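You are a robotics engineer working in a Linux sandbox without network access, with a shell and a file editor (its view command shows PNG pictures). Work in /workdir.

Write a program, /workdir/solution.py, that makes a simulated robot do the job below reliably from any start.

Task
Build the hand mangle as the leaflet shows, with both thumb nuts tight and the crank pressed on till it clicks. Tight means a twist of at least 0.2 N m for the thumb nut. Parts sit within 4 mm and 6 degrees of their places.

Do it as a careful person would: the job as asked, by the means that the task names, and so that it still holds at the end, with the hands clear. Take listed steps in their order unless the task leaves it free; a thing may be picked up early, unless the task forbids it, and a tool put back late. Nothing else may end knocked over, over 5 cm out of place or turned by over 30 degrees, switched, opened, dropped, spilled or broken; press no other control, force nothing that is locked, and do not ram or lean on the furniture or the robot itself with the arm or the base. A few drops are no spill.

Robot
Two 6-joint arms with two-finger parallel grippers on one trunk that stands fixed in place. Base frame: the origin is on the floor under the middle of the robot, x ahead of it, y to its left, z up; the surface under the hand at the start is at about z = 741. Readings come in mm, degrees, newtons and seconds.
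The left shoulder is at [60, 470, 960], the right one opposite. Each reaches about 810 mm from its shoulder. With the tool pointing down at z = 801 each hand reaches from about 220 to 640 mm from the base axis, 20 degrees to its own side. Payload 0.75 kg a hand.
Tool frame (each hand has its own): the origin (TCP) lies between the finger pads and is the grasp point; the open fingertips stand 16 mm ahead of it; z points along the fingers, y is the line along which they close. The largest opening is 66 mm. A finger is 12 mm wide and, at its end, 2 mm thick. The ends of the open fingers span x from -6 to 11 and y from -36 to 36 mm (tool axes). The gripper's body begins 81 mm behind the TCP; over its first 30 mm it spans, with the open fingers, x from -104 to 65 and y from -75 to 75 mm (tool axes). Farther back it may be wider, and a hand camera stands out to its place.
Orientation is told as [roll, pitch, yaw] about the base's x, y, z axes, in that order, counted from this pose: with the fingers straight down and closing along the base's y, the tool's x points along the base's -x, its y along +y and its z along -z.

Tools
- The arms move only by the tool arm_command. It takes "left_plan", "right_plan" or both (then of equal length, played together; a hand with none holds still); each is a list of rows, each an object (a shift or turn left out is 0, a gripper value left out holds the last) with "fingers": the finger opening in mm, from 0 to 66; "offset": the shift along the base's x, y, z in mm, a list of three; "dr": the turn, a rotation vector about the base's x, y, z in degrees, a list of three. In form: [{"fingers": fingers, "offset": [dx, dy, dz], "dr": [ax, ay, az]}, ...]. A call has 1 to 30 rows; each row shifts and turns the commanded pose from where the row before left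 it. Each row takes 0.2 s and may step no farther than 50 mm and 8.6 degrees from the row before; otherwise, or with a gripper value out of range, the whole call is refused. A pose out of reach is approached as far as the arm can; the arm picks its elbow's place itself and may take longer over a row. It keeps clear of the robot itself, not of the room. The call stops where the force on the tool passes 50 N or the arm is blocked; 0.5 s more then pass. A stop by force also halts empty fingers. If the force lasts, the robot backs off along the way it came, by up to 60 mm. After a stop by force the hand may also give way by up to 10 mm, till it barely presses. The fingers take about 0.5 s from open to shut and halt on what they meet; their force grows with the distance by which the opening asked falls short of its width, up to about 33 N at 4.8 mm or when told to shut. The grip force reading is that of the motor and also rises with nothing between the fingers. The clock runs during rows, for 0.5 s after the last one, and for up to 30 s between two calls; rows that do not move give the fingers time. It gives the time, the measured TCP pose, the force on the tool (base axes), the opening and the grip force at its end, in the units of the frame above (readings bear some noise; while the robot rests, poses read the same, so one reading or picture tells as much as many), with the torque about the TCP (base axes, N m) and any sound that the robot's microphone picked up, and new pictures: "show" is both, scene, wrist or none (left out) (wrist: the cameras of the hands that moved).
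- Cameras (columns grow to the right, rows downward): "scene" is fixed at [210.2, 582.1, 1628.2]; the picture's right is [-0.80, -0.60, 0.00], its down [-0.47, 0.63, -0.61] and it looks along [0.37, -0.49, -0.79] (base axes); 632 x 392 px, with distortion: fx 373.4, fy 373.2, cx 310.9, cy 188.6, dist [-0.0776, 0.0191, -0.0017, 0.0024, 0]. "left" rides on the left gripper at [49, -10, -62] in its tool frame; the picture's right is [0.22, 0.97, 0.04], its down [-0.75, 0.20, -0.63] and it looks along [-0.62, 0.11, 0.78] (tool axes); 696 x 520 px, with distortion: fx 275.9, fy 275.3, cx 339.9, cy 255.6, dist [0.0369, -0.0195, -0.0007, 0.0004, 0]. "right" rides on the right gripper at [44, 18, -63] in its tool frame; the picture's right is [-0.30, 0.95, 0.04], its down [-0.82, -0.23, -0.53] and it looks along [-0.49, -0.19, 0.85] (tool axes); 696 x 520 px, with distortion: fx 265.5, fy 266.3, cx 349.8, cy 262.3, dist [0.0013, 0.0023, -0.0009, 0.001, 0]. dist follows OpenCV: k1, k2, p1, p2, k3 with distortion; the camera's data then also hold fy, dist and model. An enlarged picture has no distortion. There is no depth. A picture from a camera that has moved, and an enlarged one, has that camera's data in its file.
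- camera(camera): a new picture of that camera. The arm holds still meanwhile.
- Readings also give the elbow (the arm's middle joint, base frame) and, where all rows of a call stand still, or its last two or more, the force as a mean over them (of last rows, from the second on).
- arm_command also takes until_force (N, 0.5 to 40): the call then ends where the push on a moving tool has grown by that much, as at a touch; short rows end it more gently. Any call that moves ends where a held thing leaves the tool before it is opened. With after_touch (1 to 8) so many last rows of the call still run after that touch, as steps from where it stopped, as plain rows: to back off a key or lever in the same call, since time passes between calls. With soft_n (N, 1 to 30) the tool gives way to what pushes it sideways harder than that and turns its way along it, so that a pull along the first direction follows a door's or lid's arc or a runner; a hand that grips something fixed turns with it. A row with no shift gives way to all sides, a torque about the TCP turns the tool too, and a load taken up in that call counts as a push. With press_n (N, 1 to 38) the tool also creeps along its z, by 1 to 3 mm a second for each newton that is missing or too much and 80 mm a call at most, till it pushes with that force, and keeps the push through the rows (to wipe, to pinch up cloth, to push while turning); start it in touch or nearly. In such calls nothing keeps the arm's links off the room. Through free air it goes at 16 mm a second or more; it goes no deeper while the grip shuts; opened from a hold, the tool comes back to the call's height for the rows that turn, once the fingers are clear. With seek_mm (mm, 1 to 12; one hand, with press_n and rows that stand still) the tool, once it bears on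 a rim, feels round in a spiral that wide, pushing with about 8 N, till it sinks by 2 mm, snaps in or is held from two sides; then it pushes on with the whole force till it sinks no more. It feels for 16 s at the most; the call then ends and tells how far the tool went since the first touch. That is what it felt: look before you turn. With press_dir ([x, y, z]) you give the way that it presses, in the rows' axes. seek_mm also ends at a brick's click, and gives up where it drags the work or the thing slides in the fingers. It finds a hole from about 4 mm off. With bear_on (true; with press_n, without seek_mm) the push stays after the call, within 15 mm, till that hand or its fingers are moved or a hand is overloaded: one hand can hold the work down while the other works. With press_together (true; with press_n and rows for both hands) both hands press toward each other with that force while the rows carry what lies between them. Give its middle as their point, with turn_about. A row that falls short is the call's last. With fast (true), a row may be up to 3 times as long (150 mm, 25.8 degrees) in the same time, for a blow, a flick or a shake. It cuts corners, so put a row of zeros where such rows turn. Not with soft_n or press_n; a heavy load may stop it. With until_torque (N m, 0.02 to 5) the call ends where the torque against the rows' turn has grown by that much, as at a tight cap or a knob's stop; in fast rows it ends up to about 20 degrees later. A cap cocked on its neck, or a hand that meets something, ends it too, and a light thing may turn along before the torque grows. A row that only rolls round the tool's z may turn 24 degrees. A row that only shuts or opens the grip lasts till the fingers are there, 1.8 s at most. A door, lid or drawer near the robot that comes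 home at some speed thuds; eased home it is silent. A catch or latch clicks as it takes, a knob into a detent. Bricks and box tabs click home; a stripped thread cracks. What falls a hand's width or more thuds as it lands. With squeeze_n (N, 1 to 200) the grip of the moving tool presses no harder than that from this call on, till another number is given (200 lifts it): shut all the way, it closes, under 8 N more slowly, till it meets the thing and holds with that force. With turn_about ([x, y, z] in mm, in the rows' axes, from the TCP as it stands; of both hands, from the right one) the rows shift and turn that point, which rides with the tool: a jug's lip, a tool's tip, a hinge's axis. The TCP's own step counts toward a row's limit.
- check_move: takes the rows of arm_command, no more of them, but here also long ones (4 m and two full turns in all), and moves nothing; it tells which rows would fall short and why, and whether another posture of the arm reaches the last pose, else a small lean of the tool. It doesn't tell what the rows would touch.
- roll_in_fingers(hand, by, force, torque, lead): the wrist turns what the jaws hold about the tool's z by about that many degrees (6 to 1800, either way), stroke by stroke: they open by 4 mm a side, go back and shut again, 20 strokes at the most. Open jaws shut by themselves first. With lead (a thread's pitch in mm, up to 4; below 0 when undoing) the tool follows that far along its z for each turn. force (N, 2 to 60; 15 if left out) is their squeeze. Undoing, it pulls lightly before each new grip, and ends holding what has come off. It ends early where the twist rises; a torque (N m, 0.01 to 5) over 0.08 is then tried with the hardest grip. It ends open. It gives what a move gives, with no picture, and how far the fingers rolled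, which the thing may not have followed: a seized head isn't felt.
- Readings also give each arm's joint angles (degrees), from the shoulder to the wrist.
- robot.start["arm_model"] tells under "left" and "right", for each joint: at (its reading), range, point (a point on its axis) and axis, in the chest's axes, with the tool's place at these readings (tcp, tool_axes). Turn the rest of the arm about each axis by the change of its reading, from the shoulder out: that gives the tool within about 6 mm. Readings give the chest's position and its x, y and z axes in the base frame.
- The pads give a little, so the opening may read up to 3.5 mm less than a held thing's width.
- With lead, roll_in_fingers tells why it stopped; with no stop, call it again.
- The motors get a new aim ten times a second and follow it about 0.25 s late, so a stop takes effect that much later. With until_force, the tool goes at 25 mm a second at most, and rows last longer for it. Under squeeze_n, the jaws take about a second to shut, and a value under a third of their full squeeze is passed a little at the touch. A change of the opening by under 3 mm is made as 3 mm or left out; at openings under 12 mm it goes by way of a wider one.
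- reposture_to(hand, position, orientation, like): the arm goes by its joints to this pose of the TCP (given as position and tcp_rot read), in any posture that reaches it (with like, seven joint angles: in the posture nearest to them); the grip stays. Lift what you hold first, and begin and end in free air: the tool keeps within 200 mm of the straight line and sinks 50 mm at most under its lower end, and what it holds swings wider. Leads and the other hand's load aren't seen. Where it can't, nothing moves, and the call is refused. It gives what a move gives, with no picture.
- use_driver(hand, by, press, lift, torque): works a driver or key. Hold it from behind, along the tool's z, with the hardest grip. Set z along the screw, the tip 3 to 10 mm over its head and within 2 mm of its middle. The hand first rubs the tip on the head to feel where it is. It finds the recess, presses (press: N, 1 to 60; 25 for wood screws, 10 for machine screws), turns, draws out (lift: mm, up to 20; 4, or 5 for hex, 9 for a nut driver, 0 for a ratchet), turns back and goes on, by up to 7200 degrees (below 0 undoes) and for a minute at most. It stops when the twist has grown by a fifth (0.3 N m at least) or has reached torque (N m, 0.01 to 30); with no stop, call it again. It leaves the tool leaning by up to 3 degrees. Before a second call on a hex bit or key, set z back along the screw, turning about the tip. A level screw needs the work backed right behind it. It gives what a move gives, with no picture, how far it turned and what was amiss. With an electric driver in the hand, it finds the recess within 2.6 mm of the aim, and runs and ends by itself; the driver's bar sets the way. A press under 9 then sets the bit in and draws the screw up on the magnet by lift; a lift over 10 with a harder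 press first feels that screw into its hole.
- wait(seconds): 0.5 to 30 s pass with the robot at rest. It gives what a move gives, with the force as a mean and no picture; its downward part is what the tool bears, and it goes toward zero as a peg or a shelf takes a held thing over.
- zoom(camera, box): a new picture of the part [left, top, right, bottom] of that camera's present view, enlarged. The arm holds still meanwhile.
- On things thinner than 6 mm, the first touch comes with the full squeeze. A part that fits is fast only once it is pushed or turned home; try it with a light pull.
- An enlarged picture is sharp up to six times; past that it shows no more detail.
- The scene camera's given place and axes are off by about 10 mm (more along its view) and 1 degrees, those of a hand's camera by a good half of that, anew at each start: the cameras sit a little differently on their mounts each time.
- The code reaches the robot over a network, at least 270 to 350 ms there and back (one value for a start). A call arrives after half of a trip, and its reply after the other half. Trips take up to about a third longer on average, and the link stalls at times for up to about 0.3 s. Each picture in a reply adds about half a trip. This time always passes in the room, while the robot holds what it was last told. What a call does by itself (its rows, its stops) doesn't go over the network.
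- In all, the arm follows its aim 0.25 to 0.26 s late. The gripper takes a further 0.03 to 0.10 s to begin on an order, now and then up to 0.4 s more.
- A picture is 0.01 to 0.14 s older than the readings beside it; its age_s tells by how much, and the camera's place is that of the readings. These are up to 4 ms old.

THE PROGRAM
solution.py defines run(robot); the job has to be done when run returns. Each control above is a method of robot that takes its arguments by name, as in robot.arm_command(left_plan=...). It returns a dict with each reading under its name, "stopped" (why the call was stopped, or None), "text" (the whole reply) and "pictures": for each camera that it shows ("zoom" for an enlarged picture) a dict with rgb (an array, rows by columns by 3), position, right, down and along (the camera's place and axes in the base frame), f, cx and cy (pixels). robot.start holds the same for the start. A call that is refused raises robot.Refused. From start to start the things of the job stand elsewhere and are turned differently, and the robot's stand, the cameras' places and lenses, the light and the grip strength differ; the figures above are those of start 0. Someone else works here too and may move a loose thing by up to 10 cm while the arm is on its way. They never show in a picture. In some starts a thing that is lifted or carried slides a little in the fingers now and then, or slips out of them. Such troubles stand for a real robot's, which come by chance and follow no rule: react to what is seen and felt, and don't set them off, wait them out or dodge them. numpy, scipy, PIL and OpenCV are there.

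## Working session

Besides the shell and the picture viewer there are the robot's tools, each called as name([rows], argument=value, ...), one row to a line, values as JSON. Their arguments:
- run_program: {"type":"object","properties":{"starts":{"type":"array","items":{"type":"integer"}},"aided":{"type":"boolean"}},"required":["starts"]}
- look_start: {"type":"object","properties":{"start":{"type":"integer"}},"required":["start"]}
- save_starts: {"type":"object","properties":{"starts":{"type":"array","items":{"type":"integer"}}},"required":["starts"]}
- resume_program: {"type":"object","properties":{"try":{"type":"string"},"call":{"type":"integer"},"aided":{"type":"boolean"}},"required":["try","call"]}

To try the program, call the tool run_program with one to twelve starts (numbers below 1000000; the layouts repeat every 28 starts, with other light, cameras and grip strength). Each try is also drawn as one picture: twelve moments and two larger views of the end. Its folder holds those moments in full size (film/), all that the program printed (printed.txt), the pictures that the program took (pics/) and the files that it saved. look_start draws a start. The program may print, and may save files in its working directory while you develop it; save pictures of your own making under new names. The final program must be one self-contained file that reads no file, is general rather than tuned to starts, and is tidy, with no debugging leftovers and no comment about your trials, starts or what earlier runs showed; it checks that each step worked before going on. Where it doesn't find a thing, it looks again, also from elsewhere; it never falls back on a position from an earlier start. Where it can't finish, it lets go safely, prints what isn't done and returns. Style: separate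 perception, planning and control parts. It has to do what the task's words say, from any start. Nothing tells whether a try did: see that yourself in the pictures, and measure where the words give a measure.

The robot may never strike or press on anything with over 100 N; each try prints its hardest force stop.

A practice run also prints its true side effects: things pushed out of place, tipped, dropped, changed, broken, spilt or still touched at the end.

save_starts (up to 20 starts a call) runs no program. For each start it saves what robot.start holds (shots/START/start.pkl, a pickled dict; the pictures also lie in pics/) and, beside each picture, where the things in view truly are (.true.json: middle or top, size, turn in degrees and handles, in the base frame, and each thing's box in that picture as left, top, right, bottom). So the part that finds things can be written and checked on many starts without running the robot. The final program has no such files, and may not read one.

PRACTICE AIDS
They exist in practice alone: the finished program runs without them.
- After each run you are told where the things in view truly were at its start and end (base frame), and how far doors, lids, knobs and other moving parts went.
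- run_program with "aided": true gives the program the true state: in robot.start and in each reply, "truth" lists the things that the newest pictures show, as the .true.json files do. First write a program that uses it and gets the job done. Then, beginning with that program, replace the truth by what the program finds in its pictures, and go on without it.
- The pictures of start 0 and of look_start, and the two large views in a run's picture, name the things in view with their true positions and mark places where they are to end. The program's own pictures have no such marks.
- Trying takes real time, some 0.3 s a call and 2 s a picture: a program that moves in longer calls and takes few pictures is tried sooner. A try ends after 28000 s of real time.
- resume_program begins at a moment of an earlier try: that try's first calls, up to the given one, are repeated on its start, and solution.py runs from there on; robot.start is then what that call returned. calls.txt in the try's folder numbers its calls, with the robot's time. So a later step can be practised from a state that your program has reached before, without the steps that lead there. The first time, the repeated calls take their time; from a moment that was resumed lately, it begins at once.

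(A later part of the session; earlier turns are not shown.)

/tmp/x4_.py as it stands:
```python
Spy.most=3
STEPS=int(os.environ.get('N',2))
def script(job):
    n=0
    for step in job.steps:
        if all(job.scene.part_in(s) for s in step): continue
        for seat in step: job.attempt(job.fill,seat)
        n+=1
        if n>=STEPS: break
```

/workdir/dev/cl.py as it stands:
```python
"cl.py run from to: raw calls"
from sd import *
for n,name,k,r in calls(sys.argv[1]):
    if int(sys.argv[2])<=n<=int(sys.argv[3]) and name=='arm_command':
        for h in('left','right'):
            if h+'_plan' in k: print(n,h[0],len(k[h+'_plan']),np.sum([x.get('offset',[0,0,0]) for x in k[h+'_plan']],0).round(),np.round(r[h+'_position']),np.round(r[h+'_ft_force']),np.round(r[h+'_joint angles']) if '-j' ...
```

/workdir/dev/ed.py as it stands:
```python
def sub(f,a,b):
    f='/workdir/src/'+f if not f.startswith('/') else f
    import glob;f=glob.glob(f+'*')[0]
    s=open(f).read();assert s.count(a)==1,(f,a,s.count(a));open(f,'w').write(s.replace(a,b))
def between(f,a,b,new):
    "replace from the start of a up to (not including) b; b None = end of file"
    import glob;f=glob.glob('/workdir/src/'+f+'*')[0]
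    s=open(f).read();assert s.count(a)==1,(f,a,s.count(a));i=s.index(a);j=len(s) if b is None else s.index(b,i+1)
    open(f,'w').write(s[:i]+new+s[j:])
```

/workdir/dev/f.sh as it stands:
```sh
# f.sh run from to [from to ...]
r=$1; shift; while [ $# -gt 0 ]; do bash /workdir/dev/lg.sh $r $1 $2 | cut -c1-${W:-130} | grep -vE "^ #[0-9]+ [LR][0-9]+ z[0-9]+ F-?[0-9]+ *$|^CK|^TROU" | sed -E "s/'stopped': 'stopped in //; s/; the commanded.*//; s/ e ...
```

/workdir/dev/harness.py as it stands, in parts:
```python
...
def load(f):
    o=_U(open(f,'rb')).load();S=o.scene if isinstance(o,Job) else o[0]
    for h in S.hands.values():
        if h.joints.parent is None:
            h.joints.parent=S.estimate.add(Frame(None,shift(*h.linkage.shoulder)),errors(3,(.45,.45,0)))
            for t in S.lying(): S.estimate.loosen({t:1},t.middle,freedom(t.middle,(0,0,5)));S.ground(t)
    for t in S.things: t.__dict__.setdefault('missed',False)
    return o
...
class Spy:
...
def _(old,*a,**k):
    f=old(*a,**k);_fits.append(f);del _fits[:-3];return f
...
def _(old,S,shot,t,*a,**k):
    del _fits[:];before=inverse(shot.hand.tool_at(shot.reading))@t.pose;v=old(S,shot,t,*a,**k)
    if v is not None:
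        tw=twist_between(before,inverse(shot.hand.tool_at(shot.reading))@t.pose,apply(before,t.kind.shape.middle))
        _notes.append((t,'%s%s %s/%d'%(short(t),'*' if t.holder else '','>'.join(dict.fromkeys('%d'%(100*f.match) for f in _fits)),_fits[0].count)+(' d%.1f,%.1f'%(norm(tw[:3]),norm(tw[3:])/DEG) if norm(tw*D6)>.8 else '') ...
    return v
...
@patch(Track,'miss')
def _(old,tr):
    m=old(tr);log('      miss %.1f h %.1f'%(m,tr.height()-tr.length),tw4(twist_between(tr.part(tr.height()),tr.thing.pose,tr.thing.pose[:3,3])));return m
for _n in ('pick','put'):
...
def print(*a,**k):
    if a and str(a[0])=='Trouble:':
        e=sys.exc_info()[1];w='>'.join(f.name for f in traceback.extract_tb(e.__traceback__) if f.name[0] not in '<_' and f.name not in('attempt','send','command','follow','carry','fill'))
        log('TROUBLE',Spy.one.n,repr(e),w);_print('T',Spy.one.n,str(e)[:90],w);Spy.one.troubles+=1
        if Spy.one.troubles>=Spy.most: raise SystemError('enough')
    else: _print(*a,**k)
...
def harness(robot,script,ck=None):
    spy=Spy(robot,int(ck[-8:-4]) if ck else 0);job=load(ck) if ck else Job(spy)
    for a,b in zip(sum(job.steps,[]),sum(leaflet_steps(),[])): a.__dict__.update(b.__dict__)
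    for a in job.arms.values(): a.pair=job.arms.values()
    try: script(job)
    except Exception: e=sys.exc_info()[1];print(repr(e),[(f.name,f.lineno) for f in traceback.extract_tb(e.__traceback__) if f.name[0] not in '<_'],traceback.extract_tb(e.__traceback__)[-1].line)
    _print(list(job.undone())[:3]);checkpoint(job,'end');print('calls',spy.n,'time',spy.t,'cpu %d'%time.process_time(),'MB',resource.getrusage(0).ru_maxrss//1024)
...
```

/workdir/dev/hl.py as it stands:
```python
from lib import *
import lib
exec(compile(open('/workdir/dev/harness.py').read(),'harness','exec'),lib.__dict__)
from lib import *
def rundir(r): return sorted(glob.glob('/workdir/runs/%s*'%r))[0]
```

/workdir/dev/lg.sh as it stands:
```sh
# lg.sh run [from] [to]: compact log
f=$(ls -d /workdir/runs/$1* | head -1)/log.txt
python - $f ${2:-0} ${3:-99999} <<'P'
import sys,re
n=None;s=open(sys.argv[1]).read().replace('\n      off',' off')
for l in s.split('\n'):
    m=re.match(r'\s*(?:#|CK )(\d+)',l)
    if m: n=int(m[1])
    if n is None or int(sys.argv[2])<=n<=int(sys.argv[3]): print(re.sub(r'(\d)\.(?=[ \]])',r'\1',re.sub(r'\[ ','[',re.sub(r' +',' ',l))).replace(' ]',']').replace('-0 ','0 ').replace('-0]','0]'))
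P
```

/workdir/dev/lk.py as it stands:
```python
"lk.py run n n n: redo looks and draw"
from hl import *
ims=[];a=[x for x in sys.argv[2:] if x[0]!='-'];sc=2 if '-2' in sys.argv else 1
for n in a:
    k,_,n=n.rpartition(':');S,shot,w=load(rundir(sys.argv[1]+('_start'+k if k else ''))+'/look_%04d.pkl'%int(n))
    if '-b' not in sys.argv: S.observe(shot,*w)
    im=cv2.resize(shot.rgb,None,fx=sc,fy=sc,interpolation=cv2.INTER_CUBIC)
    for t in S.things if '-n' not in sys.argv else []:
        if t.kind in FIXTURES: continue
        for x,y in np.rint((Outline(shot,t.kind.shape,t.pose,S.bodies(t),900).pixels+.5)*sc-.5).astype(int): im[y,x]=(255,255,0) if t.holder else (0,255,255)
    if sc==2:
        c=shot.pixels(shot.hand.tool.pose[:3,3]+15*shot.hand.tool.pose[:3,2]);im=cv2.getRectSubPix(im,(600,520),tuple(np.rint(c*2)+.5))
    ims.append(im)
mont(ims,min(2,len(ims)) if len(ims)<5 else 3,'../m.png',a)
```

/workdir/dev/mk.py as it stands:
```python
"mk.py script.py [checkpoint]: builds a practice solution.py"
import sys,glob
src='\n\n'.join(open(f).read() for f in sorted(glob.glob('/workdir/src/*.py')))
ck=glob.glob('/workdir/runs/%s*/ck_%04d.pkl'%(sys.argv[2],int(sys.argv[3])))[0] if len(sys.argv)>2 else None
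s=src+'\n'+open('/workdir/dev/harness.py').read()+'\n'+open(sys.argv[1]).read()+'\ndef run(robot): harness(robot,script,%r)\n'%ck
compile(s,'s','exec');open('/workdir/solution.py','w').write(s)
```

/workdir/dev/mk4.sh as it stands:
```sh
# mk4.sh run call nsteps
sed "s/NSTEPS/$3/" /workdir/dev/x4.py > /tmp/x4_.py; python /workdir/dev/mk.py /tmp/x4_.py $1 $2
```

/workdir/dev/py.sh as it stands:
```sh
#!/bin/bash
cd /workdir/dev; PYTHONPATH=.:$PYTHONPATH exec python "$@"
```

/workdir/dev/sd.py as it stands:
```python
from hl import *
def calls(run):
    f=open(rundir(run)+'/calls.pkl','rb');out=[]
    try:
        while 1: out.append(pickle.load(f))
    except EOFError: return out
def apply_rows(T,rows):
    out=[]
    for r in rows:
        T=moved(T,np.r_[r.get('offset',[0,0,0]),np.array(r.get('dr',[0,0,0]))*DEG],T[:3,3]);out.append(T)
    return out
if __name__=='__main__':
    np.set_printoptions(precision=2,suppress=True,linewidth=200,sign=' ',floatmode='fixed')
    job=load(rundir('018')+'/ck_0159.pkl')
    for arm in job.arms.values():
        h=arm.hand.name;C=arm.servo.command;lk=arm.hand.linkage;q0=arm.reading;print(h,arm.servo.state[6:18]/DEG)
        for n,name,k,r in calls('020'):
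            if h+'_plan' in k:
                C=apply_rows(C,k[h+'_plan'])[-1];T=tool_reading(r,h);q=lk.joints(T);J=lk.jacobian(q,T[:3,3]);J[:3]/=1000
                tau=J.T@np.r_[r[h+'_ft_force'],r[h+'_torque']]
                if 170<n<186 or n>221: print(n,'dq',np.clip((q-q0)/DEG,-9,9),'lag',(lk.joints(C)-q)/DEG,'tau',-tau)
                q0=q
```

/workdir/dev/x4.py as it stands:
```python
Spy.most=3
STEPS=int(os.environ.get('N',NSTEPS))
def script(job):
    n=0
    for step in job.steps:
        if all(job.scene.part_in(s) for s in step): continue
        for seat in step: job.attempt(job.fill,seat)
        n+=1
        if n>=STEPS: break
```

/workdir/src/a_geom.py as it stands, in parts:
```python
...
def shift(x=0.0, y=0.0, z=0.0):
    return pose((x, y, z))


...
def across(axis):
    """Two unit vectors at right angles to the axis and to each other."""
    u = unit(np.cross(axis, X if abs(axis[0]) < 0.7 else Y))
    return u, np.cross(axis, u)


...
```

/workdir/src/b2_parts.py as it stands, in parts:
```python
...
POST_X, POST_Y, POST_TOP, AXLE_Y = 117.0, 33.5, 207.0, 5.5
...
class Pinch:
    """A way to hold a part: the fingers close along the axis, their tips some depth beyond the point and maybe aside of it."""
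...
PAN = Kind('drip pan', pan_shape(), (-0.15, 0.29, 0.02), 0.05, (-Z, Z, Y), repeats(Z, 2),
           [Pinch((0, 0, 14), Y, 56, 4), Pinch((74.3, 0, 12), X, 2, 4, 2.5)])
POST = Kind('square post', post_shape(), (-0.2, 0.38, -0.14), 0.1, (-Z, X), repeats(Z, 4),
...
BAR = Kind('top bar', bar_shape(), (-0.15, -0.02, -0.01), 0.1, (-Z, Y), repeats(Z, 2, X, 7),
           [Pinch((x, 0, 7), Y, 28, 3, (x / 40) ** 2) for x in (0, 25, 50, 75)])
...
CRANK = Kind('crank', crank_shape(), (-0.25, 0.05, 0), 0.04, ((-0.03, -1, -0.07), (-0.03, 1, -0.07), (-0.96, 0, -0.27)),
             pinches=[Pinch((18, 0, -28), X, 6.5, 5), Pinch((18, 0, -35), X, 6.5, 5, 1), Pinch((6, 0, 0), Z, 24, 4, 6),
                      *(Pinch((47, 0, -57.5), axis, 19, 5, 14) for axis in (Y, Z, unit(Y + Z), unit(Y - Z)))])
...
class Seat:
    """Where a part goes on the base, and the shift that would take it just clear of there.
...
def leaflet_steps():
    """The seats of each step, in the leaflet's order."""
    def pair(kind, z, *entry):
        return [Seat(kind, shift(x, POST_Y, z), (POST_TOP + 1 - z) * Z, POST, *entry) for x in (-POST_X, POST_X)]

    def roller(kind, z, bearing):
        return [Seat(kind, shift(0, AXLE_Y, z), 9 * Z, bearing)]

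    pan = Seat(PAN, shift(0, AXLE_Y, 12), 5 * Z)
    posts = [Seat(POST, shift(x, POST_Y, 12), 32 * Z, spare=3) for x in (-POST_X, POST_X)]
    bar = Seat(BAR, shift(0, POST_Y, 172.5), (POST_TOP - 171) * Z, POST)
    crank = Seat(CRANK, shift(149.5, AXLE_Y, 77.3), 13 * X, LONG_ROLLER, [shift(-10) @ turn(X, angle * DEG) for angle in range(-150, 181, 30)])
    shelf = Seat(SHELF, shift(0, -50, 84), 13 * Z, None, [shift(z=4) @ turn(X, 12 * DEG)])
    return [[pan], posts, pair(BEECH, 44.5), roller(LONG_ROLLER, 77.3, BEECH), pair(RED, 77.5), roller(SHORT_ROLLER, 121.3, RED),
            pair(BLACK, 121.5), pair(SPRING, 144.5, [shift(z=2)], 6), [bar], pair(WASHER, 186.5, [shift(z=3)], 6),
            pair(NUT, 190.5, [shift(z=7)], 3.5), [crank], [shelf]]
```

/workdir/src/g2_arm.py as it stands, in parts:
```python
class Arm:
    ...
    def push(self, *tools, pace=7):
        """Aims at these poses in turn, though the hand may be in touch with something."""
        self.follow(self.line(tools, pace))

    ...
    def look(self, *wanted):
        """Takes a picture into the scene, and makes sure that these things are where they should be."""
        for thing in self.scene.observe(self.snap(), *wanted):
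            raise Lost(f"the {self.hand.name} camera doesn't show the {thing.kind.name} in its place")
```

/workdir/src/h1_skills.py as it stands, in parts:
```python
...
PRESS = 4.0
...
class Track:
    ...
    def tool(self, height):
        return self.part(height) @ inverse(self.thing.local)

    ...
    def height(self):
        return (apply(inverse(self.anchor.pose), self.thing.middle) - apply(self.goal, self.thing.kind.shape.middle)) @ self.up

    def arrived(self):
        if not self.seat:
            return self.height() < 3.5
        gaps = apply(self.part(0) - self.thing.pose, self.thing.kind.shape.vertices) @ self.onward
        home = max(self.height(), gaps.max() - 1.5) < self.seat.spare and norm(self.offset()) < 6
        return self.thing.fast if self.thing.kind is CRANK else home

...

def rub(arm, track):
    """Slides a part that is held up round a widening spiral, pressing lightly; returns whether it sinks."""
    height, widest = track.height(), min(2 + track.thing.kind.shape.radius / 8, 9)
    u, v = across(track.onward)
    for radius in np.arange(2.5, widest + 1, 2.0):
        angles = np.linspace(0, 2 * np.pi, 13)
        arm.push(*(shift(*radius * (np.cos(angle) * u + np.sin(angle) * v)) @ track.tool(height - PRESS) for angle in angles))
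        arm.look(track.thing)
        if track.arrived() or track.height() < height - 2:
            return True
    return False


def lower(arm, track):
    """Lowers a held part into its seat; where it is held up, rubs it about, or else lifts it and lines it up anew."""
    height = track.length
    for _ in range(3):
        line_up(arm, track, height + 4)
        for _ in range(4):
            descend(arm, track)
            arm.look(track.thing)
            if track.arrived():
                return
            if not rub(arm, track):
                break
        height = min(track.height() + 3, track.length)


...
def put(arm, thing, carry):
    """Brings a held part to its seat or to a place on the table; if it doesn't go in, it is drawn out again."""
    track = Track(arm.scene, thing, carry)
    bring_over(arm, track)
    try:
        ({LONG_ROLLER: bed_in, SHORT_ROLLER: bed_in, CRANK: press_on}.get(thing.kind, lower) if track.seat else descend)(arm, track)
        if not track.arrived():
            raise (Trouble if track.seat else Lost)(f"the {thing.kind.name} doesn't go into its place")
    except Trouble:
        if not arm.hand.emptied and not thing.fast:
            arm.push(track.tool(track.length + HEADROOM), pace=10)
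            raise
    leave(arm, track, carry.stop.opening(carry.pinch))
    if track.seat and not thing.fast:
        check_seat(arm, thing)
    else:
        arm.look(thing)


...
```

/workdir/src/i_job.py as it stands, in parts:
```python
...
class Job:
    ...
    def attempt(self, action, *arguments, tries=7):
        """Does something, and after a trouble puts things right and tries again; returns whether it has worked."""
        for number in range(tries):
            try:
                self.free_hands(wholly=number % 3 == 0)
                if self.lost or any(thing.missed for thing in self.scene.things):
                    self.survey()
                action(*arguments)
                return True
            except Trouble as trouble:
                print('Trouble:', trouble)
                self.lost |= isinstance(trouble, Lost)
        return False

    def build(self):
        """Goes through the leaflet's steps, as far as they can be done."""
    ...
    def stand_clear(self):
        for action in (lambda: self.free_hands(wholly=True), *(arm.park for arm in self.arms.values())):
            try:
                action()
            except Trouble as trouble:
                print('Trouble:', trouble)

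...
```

```bash
cd /workdir/dev; cat > /tmp/e3.py <<'EOF'
from ed import *
sub('b2','Pinch((74.3, 0, 12), X, 2, 4, 2.5)','Pinch((74.3, 0, 15), X, 2, 4, 2.5)')
sub('b2','pan = Seat(PAN, shift(0, AXLE_Y, 12), 5 * Z)','pan = Seat(PAN, shift(0, AXLE_Y, 12), 5 * Z, spare=1.3)')
sub('h1','def arrived(self):','def arrived(self, grace=0.0):')
sub('h1','< self.seat.spare and','< self.seat.spare + grace and')
sub('h1','''        if not track.arrived():
            raise (Trouble''','''        if not track.arrived(0.8):
            raise (Trouble''')
between('h1','def rub(','def lower','''def rub(arm, track):
    """Slides a part that is held up round wider and wider circles, pressing lightly; returns whether it sinks."""
    height, (u, v) = track.height(), across(track.onward)
    circle = [np.cos(angle) * u + np.sin(angle) * v for angle in np.linspace(0, 2 * np.pi, 13)] + [0 * u]
    for radius in (2.5, 4.5, 6.5, 8.5)[:4 if track.thing.kind is BAR else 2]:
        arm.push(*(shift(*radius * point) @ track.tool(height - PRESS) for point in circle), pace=9)
        arm.look(track.thing)
        if track.arrived() or track.height() < height - 2:
            return True
    return False


''')
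sub('i_job','number % 3 == 0','number % 2 == 0')
EOF
./py.sh /tmp/e3.py; bash mk4.sh 042_start8 318 1
```

```text
(no output)
```

resume_program(try="042_start8", call=318, aided=true)

```text
start 8: the program ran to its end; ended at 601 s after 27 calls; force stops 0; side effects: mangle post0 is still touched; picture: runs/044_start8/film.png
truly, at the start (base frame, mm): mangle base middle [482.0, -149.0, 779.0], turned -108.0 degrees; drip pan middle [589.0, 72.0, 747.0], turned 170.0 degrees; feed shelf middle [396.0, 74.0, 744.0], turned -45.0 degrees; top bar middle [517.0, 152.0, 744.0], turned 173.0 degrees; long axle roller middle [557.0, 296.0, 759.0], turned 80.0 degrees; short axle roller middle [543.0, 222.0, 759.0], turned 80.0 degrees; square post middle [552.0, -390.0, 834.0], turned 70.0 degrees; beech bearing middle [455.0, -344.0, 753.0], turned 96.0 degrees; red bearing middle [434.0, -420.0, 759.0], turned -112.0 degrees; black bearing middle [214.0, -464.0, 748.0], turned 158.0 degrees; pressure spring middle [348.0, -483.0, 751.0], turned -5.0 degrees; thick washer middle [314.0, -442.0, 747.0], turned -116.0 degrees; square post middle [529.0, -451.0, 834.0], turned 70.0 degrees; beech bearing middle [522.0, -612.0, 751.0], turned 132.0 degrees; red bearing middle [606.0, -148.0, 753.0], turned -36.0 degrees; black bearing middle [322.0, -609.0, 742.0], turned 159.0 degrees
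truly, at the end (base frame, mm): mangle base middle [368.0, -92.0, 779.0], turned -97.0 degrees; drip pan middle [374.0, -94.0, 753.0], turned 83.0 degrees; feed shelf middle [498.0, 399.0, 738.0], turned -15.0 degrees; top bar middle [517.0, 152.0, 744.0], turned 173.0 degrees; long axle roller middle [557.0, 296.0, 759.0], turned 80.0 degrees; short axle roller middle [543.0, 222.0, 759.0], turned 80.0 degrees; square post middle [415.0, 20.0, 840.0], turned -96.0 degrees; beech bearing middle [455.0, -344.0, 753.0], turned 96.0 degrees; red bearing middle [434.0, -420.0, 759.0], turned -112.0 degrees; black bearing middle [214.0, -464.0, 748.0], turned 158.0 degrees; pressure spring middle [348.0, -483.0, 751.0], turned -5.0 degrees; thick washer middle [314.0, -442.0, 747.0], turned -116.0 degrees; square post middle [529.0, -451.0, 834.0], turned 70.0 degrees; beech bearing middle [522.0, -611.0, 751.0], turned 132.0 degrees; red bearing middle [606.0, -148.0, 753.0], turned -36.0 degrees; black bearing middle [322.0, -609.0, 742.0], turned 159.0 degrees
TypeError('_() takes 2 positional arguments but 3 were given') [('harness', 3260), ('script', 3274), ('attempt', 3082), ('fill', 3045), ('carry', 2994), ('put', 2791)] new=lambda *a,**k:f(old,*a,**k)
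["a square post isn't in its place", "a square post isn't in its place", "a beech bearing isn't in its place"]
calls 345 time 600.5 cpu 4 MB 147
```

```bash
cd /workdir/dev; sed -i "s/^def _(old,tr):\n    r=old(tr)/X/" harness.py; python - <<'EOF'
s=open('/workdir/dev/harness.py').read()
s=s.replace("def _(old,tr):\n    r=old(tr);A=","def _(old,tr,*a):\n    r=old(tr,*a);A=")
open('/workdir/dev/harness.py','w').write(s)
EOF
W=130 bash f.sh 044_start8 330 350; bash mk4.sh 041_start7 642 1
```

```text
 #330 R2 z924 F-6 off 0.1,-0.3,0.5
 #331 base 75/288 | post* 81/212 d0.6,0.9 | post 80/234
PUT post right pinch (0, 0, 130) skew [0 0] lean 15/15 from [555 -389.7 785.4] to [415.9 21 742.9] seat t579
 #333 base 74/547 d1.2,0.1 | post* 78/213
 #335 base 71>72/227 | post* 84/206
 #337 base 69/208 | post* 84/211
 #338 R6 z917 F-1 offR 2.1,-1.4,-0.5
 #339 base 67/227 | post* 85/207
 miss 2.7 h 3.7 1.9,-1.9,0.0
 #340 R5 z919 F2 offR -0.3,0.0,1.8
 #341 base 65/229 | post* 84/213
 miss 0.6 h 5.5 0.0,-0.1,0.0
 #342 R2 z910 F2 off -1.4,0.1,1.7
 #343 R2 z895 F-1 off -1.3,0.1,-0.0
 #344 R3 z881 F4 off -1.0,-0.0,3.8
 #345 base 66/246 | post* 83/197
 arrived True h -0.2 [0 -0.9 -0.2 -0.1 0.1 0]
```

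resume_program(try="041_start7", call=642, aided=true)

```text
start 7: the program ran to its end; ended at 1224 s after 38 calls; force stops 0; side effects: none; picture: runs/045_start7/film.png
truly, at the start (base frame, mm): mangle base middle [533.0, 42.0, 796.0], turned -103.0 degrees; drip pan middle [611.0, 295.0, 764.0], turned 173.0 degrees; feed shelf middle [390.0, 194.0, 755.0], turned 21.0 degrees; top bar middle [542.0, 371.0, 761.0], turned -1.0 degrees; long axle roller middle [539.0, 433.0, 776.0], turned -94.0 degrees; short axle roller middle [546.0, 508.0, 776.0], turned -94.0 degrees; square post middle [592.0, -183.0, 851.0], turned 4.0 degrees; beech bearing middle [340.0, -40.0, 764.0], turned -43.0 degrees; red bearing middle [530.0, -216.0, 776.0], turned -92.0 degrees; black bearing middle [635.0, -79.0, 759.0], turned -24.0 degrees; pressure spring middle [470.0, -278.0, 768.0], turned -21.0 degrees; thick washer middle [402.0, -288.0, 764.0], turned -90.0 degrees; square post middle [614.0, -249.0, 851.0], turned 1.0 degrees; beech bearing middle [768.0, -255.0, 764.0], turned 90.0 degrees; red bearing middle [335.0, -333.0, 776.0], turned 94.0 degrees; black bearing middle [399.0, -459.0, 759.0], turned 111.0 degrees
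truly, at the end (base frame, mm): mangle base middle [461.0, 69.0, 796.0], turned -106.0 degrees; drip pan middle [466.0, 66.0, 770.0], turned 74.0 degrees; feed shelf middle [337.0, 152.0, 755.0], turned 91.0 degrees; top bar middle [494.0, 57.0, 928.0], turned -106.0 degrees; long axle roller middle [462.0, 53.0, 825.0], turned 164.0 degrees; short axle roller middle [468.0, 68.0, 870.0], turned -16.0 degrees; square post middle [526.0, 171.0, 858.0], turned -17.0 degrees; beech bearing middle [512.0, 176.0, 809.0], turned -107.0 degrees; red bearing middle [513.0, 176.0, 848.0], turned -107.0 degrees; black bearing middle [513.0, 175.0, 882.0], turned -106.0 degrees; thick washer middle [402.0, -288.0, 764.0], turned -90.0 degrees; square post middle [460.0, -53.0, 858.0], turned 74.0 degrees; beech bearing middle [446.0, -48.0, 809.0], turned -106.0 degrees; red bearing middle [447.0, -49.0, 848.0], turned -106.0 degrees; black bearing middle [447.0, -49.0, 882.0], turned -107.0 degrees; pressure spring middle [461.0, -54.0, 907.0], turned 47.0 degrees
["a washer isn't in its place", "a washer isn't in its place", "a thumb nut isn't in its place"]
calls 680 time 1223.8 cpu 6 MB 130
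```

```bash
cd /workdir/dev; W=100 bash f.sh 045_start7 655 680; cat > x3.py <<'EOF'
Spy.most=4
def script(job):
    job.lost=False
    job.steps=job.steps[-2:]
    job.build()
    job.stand_clear()
EOF
python mk.py x3.py 042_start8 1187
```

```text
 #655 base 75>76/316 | bar* 89/303 d0.5,1.3
 #657 bar* 87/311
 #659 base 74>75/108 d1.0,0.1 | bar* 88/353
 #660 L6 z981 F0 offR 0.2,0.9,1.0
 #661 base 79/168 | bar* 89/299 | black 88/27
 miss 1.6 h 4.8 0.4,1.2,-0.0
 #662 L2 z971 F2 off 0.2,-0.4,0.6
 #663 L3 z963 F5 off 0.1,-0.7,6.7 r0.9
 #664 base 80/162 | bar* 89/320 d1.4,4.0 | short 84/62 | black 86/60 d1.3,0.1
 arrived False h 23.7 [-1.1 0 23.7 1.1 -4.6 0.2]
 #665 L15 z961 F-2 off 1.7,-1.0,0.3
 #666 base 74/166 | bar* 92/318 d1.4,3.5 | short 83/73 | black 83/56
 arrived False h 20.9 [-1.5 1.7 20.8 0.3 -3.5 0.1]
 #667 L2 z954 F0 off 1.1,-0.1,3.5 r0.8
 #668 L2 z954 F14 off 2.5,-1.9,13.3 r2.0
 #669 base 70/164 | bar* 90/329 d0.6,1.1 | short 84/77 | black 81/65
 arrived False h 12.8 [0.9 2.7 12.9 1.5 -0.4 0.4]
 #670 L15 z954 F-1 off 0.4,-1.1,4.1
 #671 base 71/168 | bar* 91/329 | short 85/81 | black 83/57
 arrived False h 12.9 [0.4 0.7 12.9 0.6 -0.2 0.4]
 #672 L14 z949 F-4 off 0.6,0.0,-1.6
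 #673 base 77/152 | bar* 92/327 | short 81/84 | black 81/60
 arrived False h 7.2 [-0.7 0.5 7.2 0.2 -0.1 0.3]
 #674 L2 z941 F2 off 1.7,0.0,3.4 r0.8
 #675 L1 z941 F3 off 1.7,0.0,3.5 r0.8
 #676 base 76/139 | bar* 94/328 | short 86/99 | black 87/67
 arrived True h -0.6 [-0.7 1.5 -0.5 1 -0.3 0]
 arrived True h -0.6 [-0.7 1.5 -0.5 1 -0.3 0]
 #678 L1 z942 F-4 w32.6 
 #679 L6 z991 F-3 off -0.7,-0.5,-0.1
 #680 base 83/182 | bar 74/551 d1.9,1.6 | post 86/81 | short 69/137 | black 80/70 | sprin
 seated [0.5 0.7 -1.2 -1.4 -0.6 0.4]
```

resume_program(try="042_start8", call=1187, aided=true)

```text
start 8: the program ran to its end; ended at 2093 s after 0 calls; force stops 1, the hardest at 50 N; side effects: none; picture: runs/046_start8/film.png
truly, at the start (base frame, mm): mangle base middle [482.0, -149.0, 779.0], turned -108.0 degrees; drip pan middle [589.0, 72.0, 747.0], turned 170.0 degrees; feed shelf middle [396.0, 74.0, 744.0], turned -45.0 degrees; top bar middle [517.0, 152.0, 744.0], turned 173.0 degrees; long axle roller middle [557.0, 296.0, 759.0], turned 80.0 degrees; short axle roller middle [543.0, 222.0, 759.0], turned 80.0 degrees; square post middle [552.0, -390.0, 834.0], turned 70.0 degrees; beech bearing middle [455.0, -344.0, 753.0], turned 96.0 degrees; red bearing middle [434.0, -420.0, 759.0], turned -112.0 degrees; black bearing middle [214.0, -464.0, 748.0], turned 158.0 degrees; pressure spring middle [348.0, -483.0, 751.0], turned -5.0 degrees; thick washer middle [314.0, -442.0, 747.0], turned -116.0 degrees; square post middle [529.0, -451.0, 834.0], turned 70.0 degrees; beech bearing middle [522.0, -612.0, 751.0], turned 132.0 degrees; red bearing middle [606.0, -148.0, 753.0], turned -36.0 degrees; black bearing middle [322.0, -609.0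, 742.0], turned 159.0 degrees
truly, at the end (base frame, mm): mangle base middle [374.0, -91.0, 779.0], turned -94.0 degrees; drip pan middle [380.0, -93.0, 753.0], turned 85.0 degrees; feed shelf middle [498.0, 399.0, 738.0], turned -15.0 degrees; top bar middle [408.0, -94.0, 911.0], turned 86.0 degrees; long axle roller middle [379.0, -106.0, 808.0], turned 176.0 degrees; short axle roller middle [380.0, -92.0, 853.0], turned -4.0 degrees; red bearing middle [384.0, -209.0, 831.0], turned -95.0 degrees; black bearing middle [402.0, 23.0, 865.0], turned -95.0 degrees; pressure spring middle [399.0, -211.0, 890.0], turned 58.0 degrees; square post middle [398.0, -210.0, 841.0], turned 174.0 degrees; beech bearing middle [384.0, -209.0, 792.0], turned -95.0 degrees; red bearing middle [402.0, 24.0, 831.0], turned -95.0 degrees; black bearing middle [385.0, -209.0, 865.0], turned -95.0 degrees; pressure spring middle [416.0, 22.0, 890.0], turned -15.0 degrees; thick washer middle [398.0, -211.0, 920.0], turned -169.0 degrees; thumb nut middle [399.0, -210.0, 931.0], turned -137.0 degrees
T 1187 the left hand can't take hold of the base make_room>slide_base>plan_base_grips
T 1187 the left hand can't take hold of the base make_room>slide_base>plan_base_grips
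T 1187 the left hand can't take hold of the base make_room>slide_base>plan_base_grips
T 1187 the left hand can't take hold of the base make_room>slide_base>plan_base_grips
SystemError('enough') [('harness', 3260), ('script', 3272), ('build', 3091), ('attempt', 3085), ('print', 3234)] if Spy.one.troubles>=Spy.most: raise SystemError('enough')
["a crank isn't in its place", "a feed shelf isn't in its place"]
calls 1187 time 0 cpu 4 MB 114
```

```bash
cd /workdir/dev; cat > x3.py <<'EOF'
Spy.most=4
def script(job):
    job.lost=False
    job.steps=job.steps[-2:]
    for step in job.steps:
        job.attempt(job.fill,step[0])
        if step[0].kind is CRANK: job.attempt(job.hang,step[0],tries=2)
    job.stand_clear()
EOF
python mk.py x3.py 042_start8 1187
```

```text
(no output)
```

resume_program(try="042_start8", call=1187, aided=true)

```text
start 8: the program ran to its end; ended at 2619 s after 243 calls; force stops 0; side effects: none; picture: runs/047_start8/film.png
truly, at the start (base frame, mm): mangle base middle [482.0, -149.0, 779.0], turned -108.0 degrees; drip pan middle [589.0, 72.0, 747.0], turned 170.0 degrees; feed shelf middle [396.0, 74.0, 744.0], turned -45.0 degrees; top bar middle [517.0, 152.0, 744.0], turned 173.0 degrees; long axle roller middle [557.0, 296.0, 759.0], turned 80.0 degrees; short axle roller middle [543.0, 222.0, 759.0], turned 80.0 degrees; square post middle [552.0, -390.0, 834.0], turned 70.0 degrees; beech bearing middle [455.0, -344.0, 753.0], turned 96.0 degrees; red bearing middle [434.0, -420.0, 759.0], turned -112.0 degrees; black bearing middle [214.0, -464.0, 748.0], turned 158.0 degrees; pressure spring middle [348.0, -483.0, 751.0], turned -5.0 degrees; thick washer middle [314.0, -442.0, 747.0], turned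 -116.0 degrees; square post middle [529.0, -451.0, 834.0], turned 70.0 degrees; beech bearing middle [522.0, -612.0, 751.0], turned 132.0 degrees; red bearing middle [606.0, -148.0, 753.0], turned -36.0 degrees; black bearing middle [322.0, -609.0, 742.0], turned 159.0 degrees
truly, at the end (base frame, mm): mangle base middle [412.0, -75.0, 779.0], turned -80.0 degrees; drip pan middle [418.0, -75.0, 753.0], turned 100.0 degrees; feed shelf middle [363.0, -83.0, 822.0], turned -80.0 degrees; top bar middle [445.0, -68.0, 911.0], turned 100.0 degrees; long axle roller middle [419.0, -85.0, 809.0], turned 10.0 degrees; short axle roller middle [417.0, -72.0, 853.0], turned 10.0 degrees; beech bearing middle [410.0, 45.0, 792.0], turned -84.0 degrees; red bearing middle [451.0, -185.0, 831.0], turned -82.0 degrees; black bearing middle [410.0, 45.0, 865.0], turned -83.0 degrees; pressure spring middle [465.0, -183.0, 890.0], turned 71.0 degrees; square post middle [465.0, -183.0, 841.0], turned -170.0 degrees; beech bearing middle [451.0, -187.0, 792.0], turned -80.0 degrees; red bearing middle [410.0, 45.0, 831.0], turned -83.0 degrees; black bearing middle [452.0, -185.0, 865.0], turned -83.0 degrees; pressure spring middle [424.0, 46.0, 890.0], turned -1.0 degrees; thick washer middle [466.0, -183.0, 921.0], turned -153.0 degrees
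T 1238 the right camera doesn't show the base in its place put>press_on>look
T 1282 the right camera doesn't show the base in its place put>press_on>look
[]
calls 1430 time 2618.7 cpu 58 MB 225
```

```bash
cd /workdir/dev; W=125 bash f.sh 047_start8 1203 1242; cat > cr.py <<'EOF'
"cr.py run from to: forces during crank pressing"
import sys,pickle,glob
f=open(glob.glob('/workdir/runs/%s*/calls.pkl'%sys.argv[1])[0],'rb');a,b=map(int,sys.argv[2:4])
try:
    while 1:
        n,name,k,r=pickle.load(f)
        if a<=n<=b and name=='arm_command' and ('press_n' in k or 'until_force' in k):
            print(n,'LR'['right_plan' in k],k.get('press_n'),'seek' if 'seek_mm' in k else '','t',r['time_s'],'L',r['left_position'],r['left_ft_force'],r.get('left_still pressing with'),'R',r['right_position'],r['right_ft_force'],r.get('the right tool went since the first touch'),r.get('heard'),(r['stopped'] or '')[30:70])
except EOFError: pass
EOF
python cr.py 047_start8 1200 1400
```

```text
 #1203 L1 z1102 F0 w0.0 
 #1205 base 68>69/364 | long 64/150 d1.4,1.1 | short 87/99 | pan 83/171 d0.6,0.6 | beech 78/25 d1.1,0.6
 #1206 L12 z758 F6 off 2.7,-0.9,-1.1
 #1207 L20 z757 F27 {'press_n': 18.465864256829448, 'press_dir': [-0.25895285569672455, 0.47793562582010807, -0.8393574662195
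 #1208 base 75>76/91 d1.3,0.0 | crank* 84/166 | long 84/91 | short 72/36 | bar 67/21 | red 66/230 | beech 71/122 | black 72/9
 #1209 R6 z843 F1 offR 1.3,0.2,-1.6
 #1210 base 82/109 | crank* 83/169 | long 75/131 d2.0,0.3 | short 62/42 | red 62/277 | beech 75/151 | black 80/84
 miss 1.0 h 2.8 0.2,0.1,-0.7
 #1211 R2 z845 F4 off 2.8,-7.6,-1.7 r1.6
 #1212 R2 z847 F0 {'seek_mm': 4, 'press_n': 18, 'press_dir': [0.08203415851915644, 0.9966295153947061, -7.668208015790127e-05
 #1213 base 77/126 d1.3,1.1 | crank* 84/149 d0.4,1.0 | long 46/211 | short 54/129 d2.0,0.2 | red 66/197 d1.3,0.9 | beech 77/1
 #1214 R9 z845 F3 offR -0.9,-1.5,0.6
 #1215 base 76/103 | crank* 84/168 | long 57/133 d0.9,0.1 | short 65/45 | bar 81/68 | red 63/287 | beech 71/155 | black 79/91
 miss 2.1 h 5.3 -1.7,0.5,1.0 r0.9
 #1216 R5 z846 F2 offR -0.1,0.5,1.1
 #1217 base 75/104 | crank* 85/167 | long 54/134 | short 67/40 | bar 86/23 | red 60/279 | beech 69/156 | black 81/89
 miss 1.1 h 3.7 -0.4,-0.1,0.8
 #1218 R2 z844 F3 off 0.1,-4.0,-2.1
 #1219 R2 z845 F0 off 2.7,-13.4,-2.9 r1.9
 #1220 R2 z842 F-2 {'seek_mm': 4, 'press_n': 24, 'press_dir': [0.07670753914628778, 0.9970536332832554, -7.612329146077957e-0
 #1221 R10 z842 F4 {'press_n': 24, 'press_dir': [0.07670753914628778, 0.9970536332832554, -7.612329146077957e-05]} 
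 #1222 R10 z842 F-1 {'until_force': 0.5} {'stopped': "stopped in row 2 (right hand): the force on the tool changed by as much
 #1223 crank* 84/151 | long 38/218 | short 55/146 d6.1,1.3 | bar 37/26 | red 71/191 d2.4,1.7 | beech 80/192 | black 87/32
 #1224 R8 z845 F1 offR -1.0,-0.6,0.8
 #1225 base 79/104 d0.9,0.2 | crank* 84/167 | long 55/138 | short 68/48 | bar 79/32 | red 66/285 | beech 71/157 | black 81/10
 miss 2.2 h 4.0 -1.9,0.3,0.9
 #1226 R5 z844 F2 offR -0.6,0.0,-0.7
 #1227 base 74/107 | crank* 85/170 | long 53/139 | short 59/39 | bar 80/25 | red 66/279 | beech 70/162 | black 83/86
 miss 1.2 h 3.8 -0.8,0.2,-0.6
 #1228 R2 z846 F2 off 0.1,-3.1,-0.4
 #1229 R2 z846 F1 off 3.4,-13.7,-2.2 r1.9
 #1230 R2 z846 F-11 {'seek_mm': 4, 'press_n': 30, 'press_dir': [0.02496925963701348, 0.9996882143940021, -0.00010037372822094
 #1231 R10 z860 F6 {'press_n': 30, 'press_dir': [0.02496925963701348, 0.9996882143940021, -0.00010037372822094505]} 
 #1232 R10 z859 F-1 {'until_force': 0.5} {'stopped': "stopped in row 2 (right hand): the force on the tool changed by as much
 #1233 long 21/196 | short 27/165 | bar 58/30 d1.2,0.1 | red 39/154 | beech 12/81 | black 39/50
 #1234 L10 z758 F3 {'until_force': 0.5} {'stopped': "stopped in row 2 (left hand): the force on the tool changed by as much a
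 #1235 L1 z761 F2 w12.8 
 #1236 L6 z812 F-5 off -0.6,2.2,1.6
 #1237 base 31>58/368 d26.3,7.3 | long 66/105 d0.8,0.5 | short 77/54 | pan 77/306 d3.5,2.0
 #1238 R7 z845 F-7 off -2.4,-1.5,1.2
 #1239 base 67/106 d4.5,0.7 | crank* 80/169 | long 61/78 d1.6,0.3 | short 76/32 d1.6,0.1 | bar 60/75 d0.8,0.7 | red 64/270 | 
 #1242 L1 z1102 F-1 w65.7 

1207 L 18.465864256829448  t 2134.2 L [343.4, 35.2, 757.3] [-6.9, 6.9, 26.9] 18.5 R [374.1, -287.3, 842.8] [4.0, 4.3, -6.1] None None 
1212 R 18 seek t 2152.3 L [344.3, 35.8, 757.0] [-4.4, 5.5, 22.5] 18.5 R [378.7, -257.8, 847.3] [-1.0, -1.7, 0.4] [2.3, 9.6, 2.2] None  it sank and bears again, or is held fro
1220 R 24 seek t 2172.6 L [344.8, 36.1, 756.9] [-5.0, 7.8, 27.9] 18.5 R [366.9, -259.7, 841.9] [-2.4, -16.0, -1.9] [-8.1, 4.7, -3.2] None 
1221 R 24  t 2175.5 L [346.7, 38.0, 757.1] [-5.0, 8.5, 29.0] 18.5 R [375.0, -255.9, 842.2] [-7.0, -29.7, 3.9] None None 
1222 R None  t 2176.8 L [346.7, 37.8, 757.2] [-4.4, 8.3, 26.8] 18.5 R [376.4, -257.4, 841.9] [0.4, -0.6, -0.6] None None  the force on the tool changed by as muc
1230 R 30 seek t 2203.9 L [348.1, 38.5, 757.1] [-4.0, 6.4, 26.7] 18.5 R [391.8, -252.8, 846.4] [-2.9, -16.4, -10.6] [4.0, 8.7, 0.0] None 
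1231 R 30  t 2206.8 L [351.4, 41.1, 757.1] [-4.6, 11.0, 29.3] 18.5 R [406.3, -212.7, 860.0] [-5.3, -26.2, 6.3] None None 
1232 R None  t 2208.1 L [351.5, 41.0, 757.2] [-3.4, 9.8, 26.3] 18.5 R [407.7, -213.8, 858.7] [0.7, -0.7, -1.2] None None  the force on the tool changed by as muc
1234 L None  t 2210.5 L [351.0, 40.8, 757.5] [-1.0, 2.9, 2.8] None R [407.9, -214.2, 858.8] [0.0, -1.5, -0.1] None None the force on the tool changed by as much
1268 L 18.59670946292708  t 2280.9 L [348.6, 42.0, 757.2] [-4.1, 3.7, 25.0] 18.6 R [462.0, -263.7, 846.8] [-2.9, -3.4, 2.0] None None 
1276 R 18 seek t 2302.5 L [348.6, 42.1, 757.2] [-2.3, 4.2, 24.4] 18.6 R [453.1, -235.7, 858.9] [0.4, -1.2, 0.3] [1.1, 8.9, 8.2] None  it sank and bears again, or is held fro
1278 L None  t 2305.0 L [348.1, 42.0, 757.4] [-0.8, 2.8, 2.1] None R [453.4, -236.2, 858.9] [-0.2, -0.8, -0.1] None None the force on the tool changed by as much
1345 L 18.58257435632763  t 2452.5 L [349.4, 42.3, 757.3] [-4.7, 4.1, 25.2] 18.6 R [463.2, -261.1, 826.7] [-3.4, -3.2, 2.2] None None 
1353 R 18 seek t 2471.4 L [349.4, 42.4, 757.3] [-5.1, 6.0, 24.8] 18.6 R [449.9, -230.3, 831.1] [-1.0, -0.8, -0.4] [-8.5, 11.9, -1.2] None  it sank and bears again, or is held fro
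1363 R 24 seek t 2494.5 L [349.6, 42.6, 757.2] [-6.1, 7.8, 26.9] 18.6 R [449.3, -227.7, 830.8] [1.0, -3.1, -0.5] [-6.9, 14.6, -0.9] snap  it sank and bears again, or is held fro
1364 L None  t 2495.9 L [349.2, 42.6, 757.4] [-0.5, 2.7, 3.2] None R [449.2, -227.8, 831.0] [-1.6, -3.0, 2.5] None None the force on the tool changed by as much
```

```bash
cd /workdir/dev; python cl.py 047_start8 1209 1232 | cut -c1-120; python lk.py 047 -2 8:1210 8:1213 8:1223 8:1354 8:1217 8:1227 >/dev/null
```

```text
1209 r 6 [ 2. 16. -2.] [ 376. -274.  843.] [-2. -4.  1.]  
1211 r 2 [-3. 12.  3.] [ 376. -269.  845.] [-3. -7.  4.]  
1212 r 2 [0 0 0] [ 379. -258.  847.] [-1. -2.  0.]  
1214 r 9 [ -0. -15.  -3.] [ 377. -274.  845.] [-2. -3.  3.]  
1216 r 5 [ 2.  2. -0.] [ 378. -272.  846.] [-2. -5.  2.]  
1218 r 2 [-2. 11.  1.] [ 376. -265.  844.] [-3. -6.  3.]  
1219 r 2 [-4. 10.  2.] [ 375. -265.  845.] [ -2. -10.   0.]  
1220 r 2 [0 0 0] [ 367. -260.  842.] [ -2. -16.  -2.]  
1221 r 10 [0 0 0] [ 375. -256.  842.] [ -7. -30.   4.]  
1222 r 10 [ 1. 15. -0.] [ 376. -257.  842.] [ 0. -1. -1.]  
1224 r 8 [ 16. -12.   3.] [ 390. -270.  845.] [-3. -4.  1.]  
1226 r 5 [ 2.  0. -1.] [ 392. -270.  844.] [-2. -4.  2.]  
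1228 r 2 [-3. 11.  2.] [ 389. -262.  846.] [-2. -6.  2.]  
1229 r 2 [-5. 11.  2.] [ 388. -262.  846.] [-1. -9.  1.]  
1230 r 2 [0 0 0] [ 392. -253.  846.] [ -3. -16. -11.]  
1231 r 10 [0 0 0] [ 406. -213.  860.] [ -5. -26.   6.]  
1232 r 10 [ 0. 15. -0.] [ 408. -214.  859.] [ 1. -1. -1.]  
```

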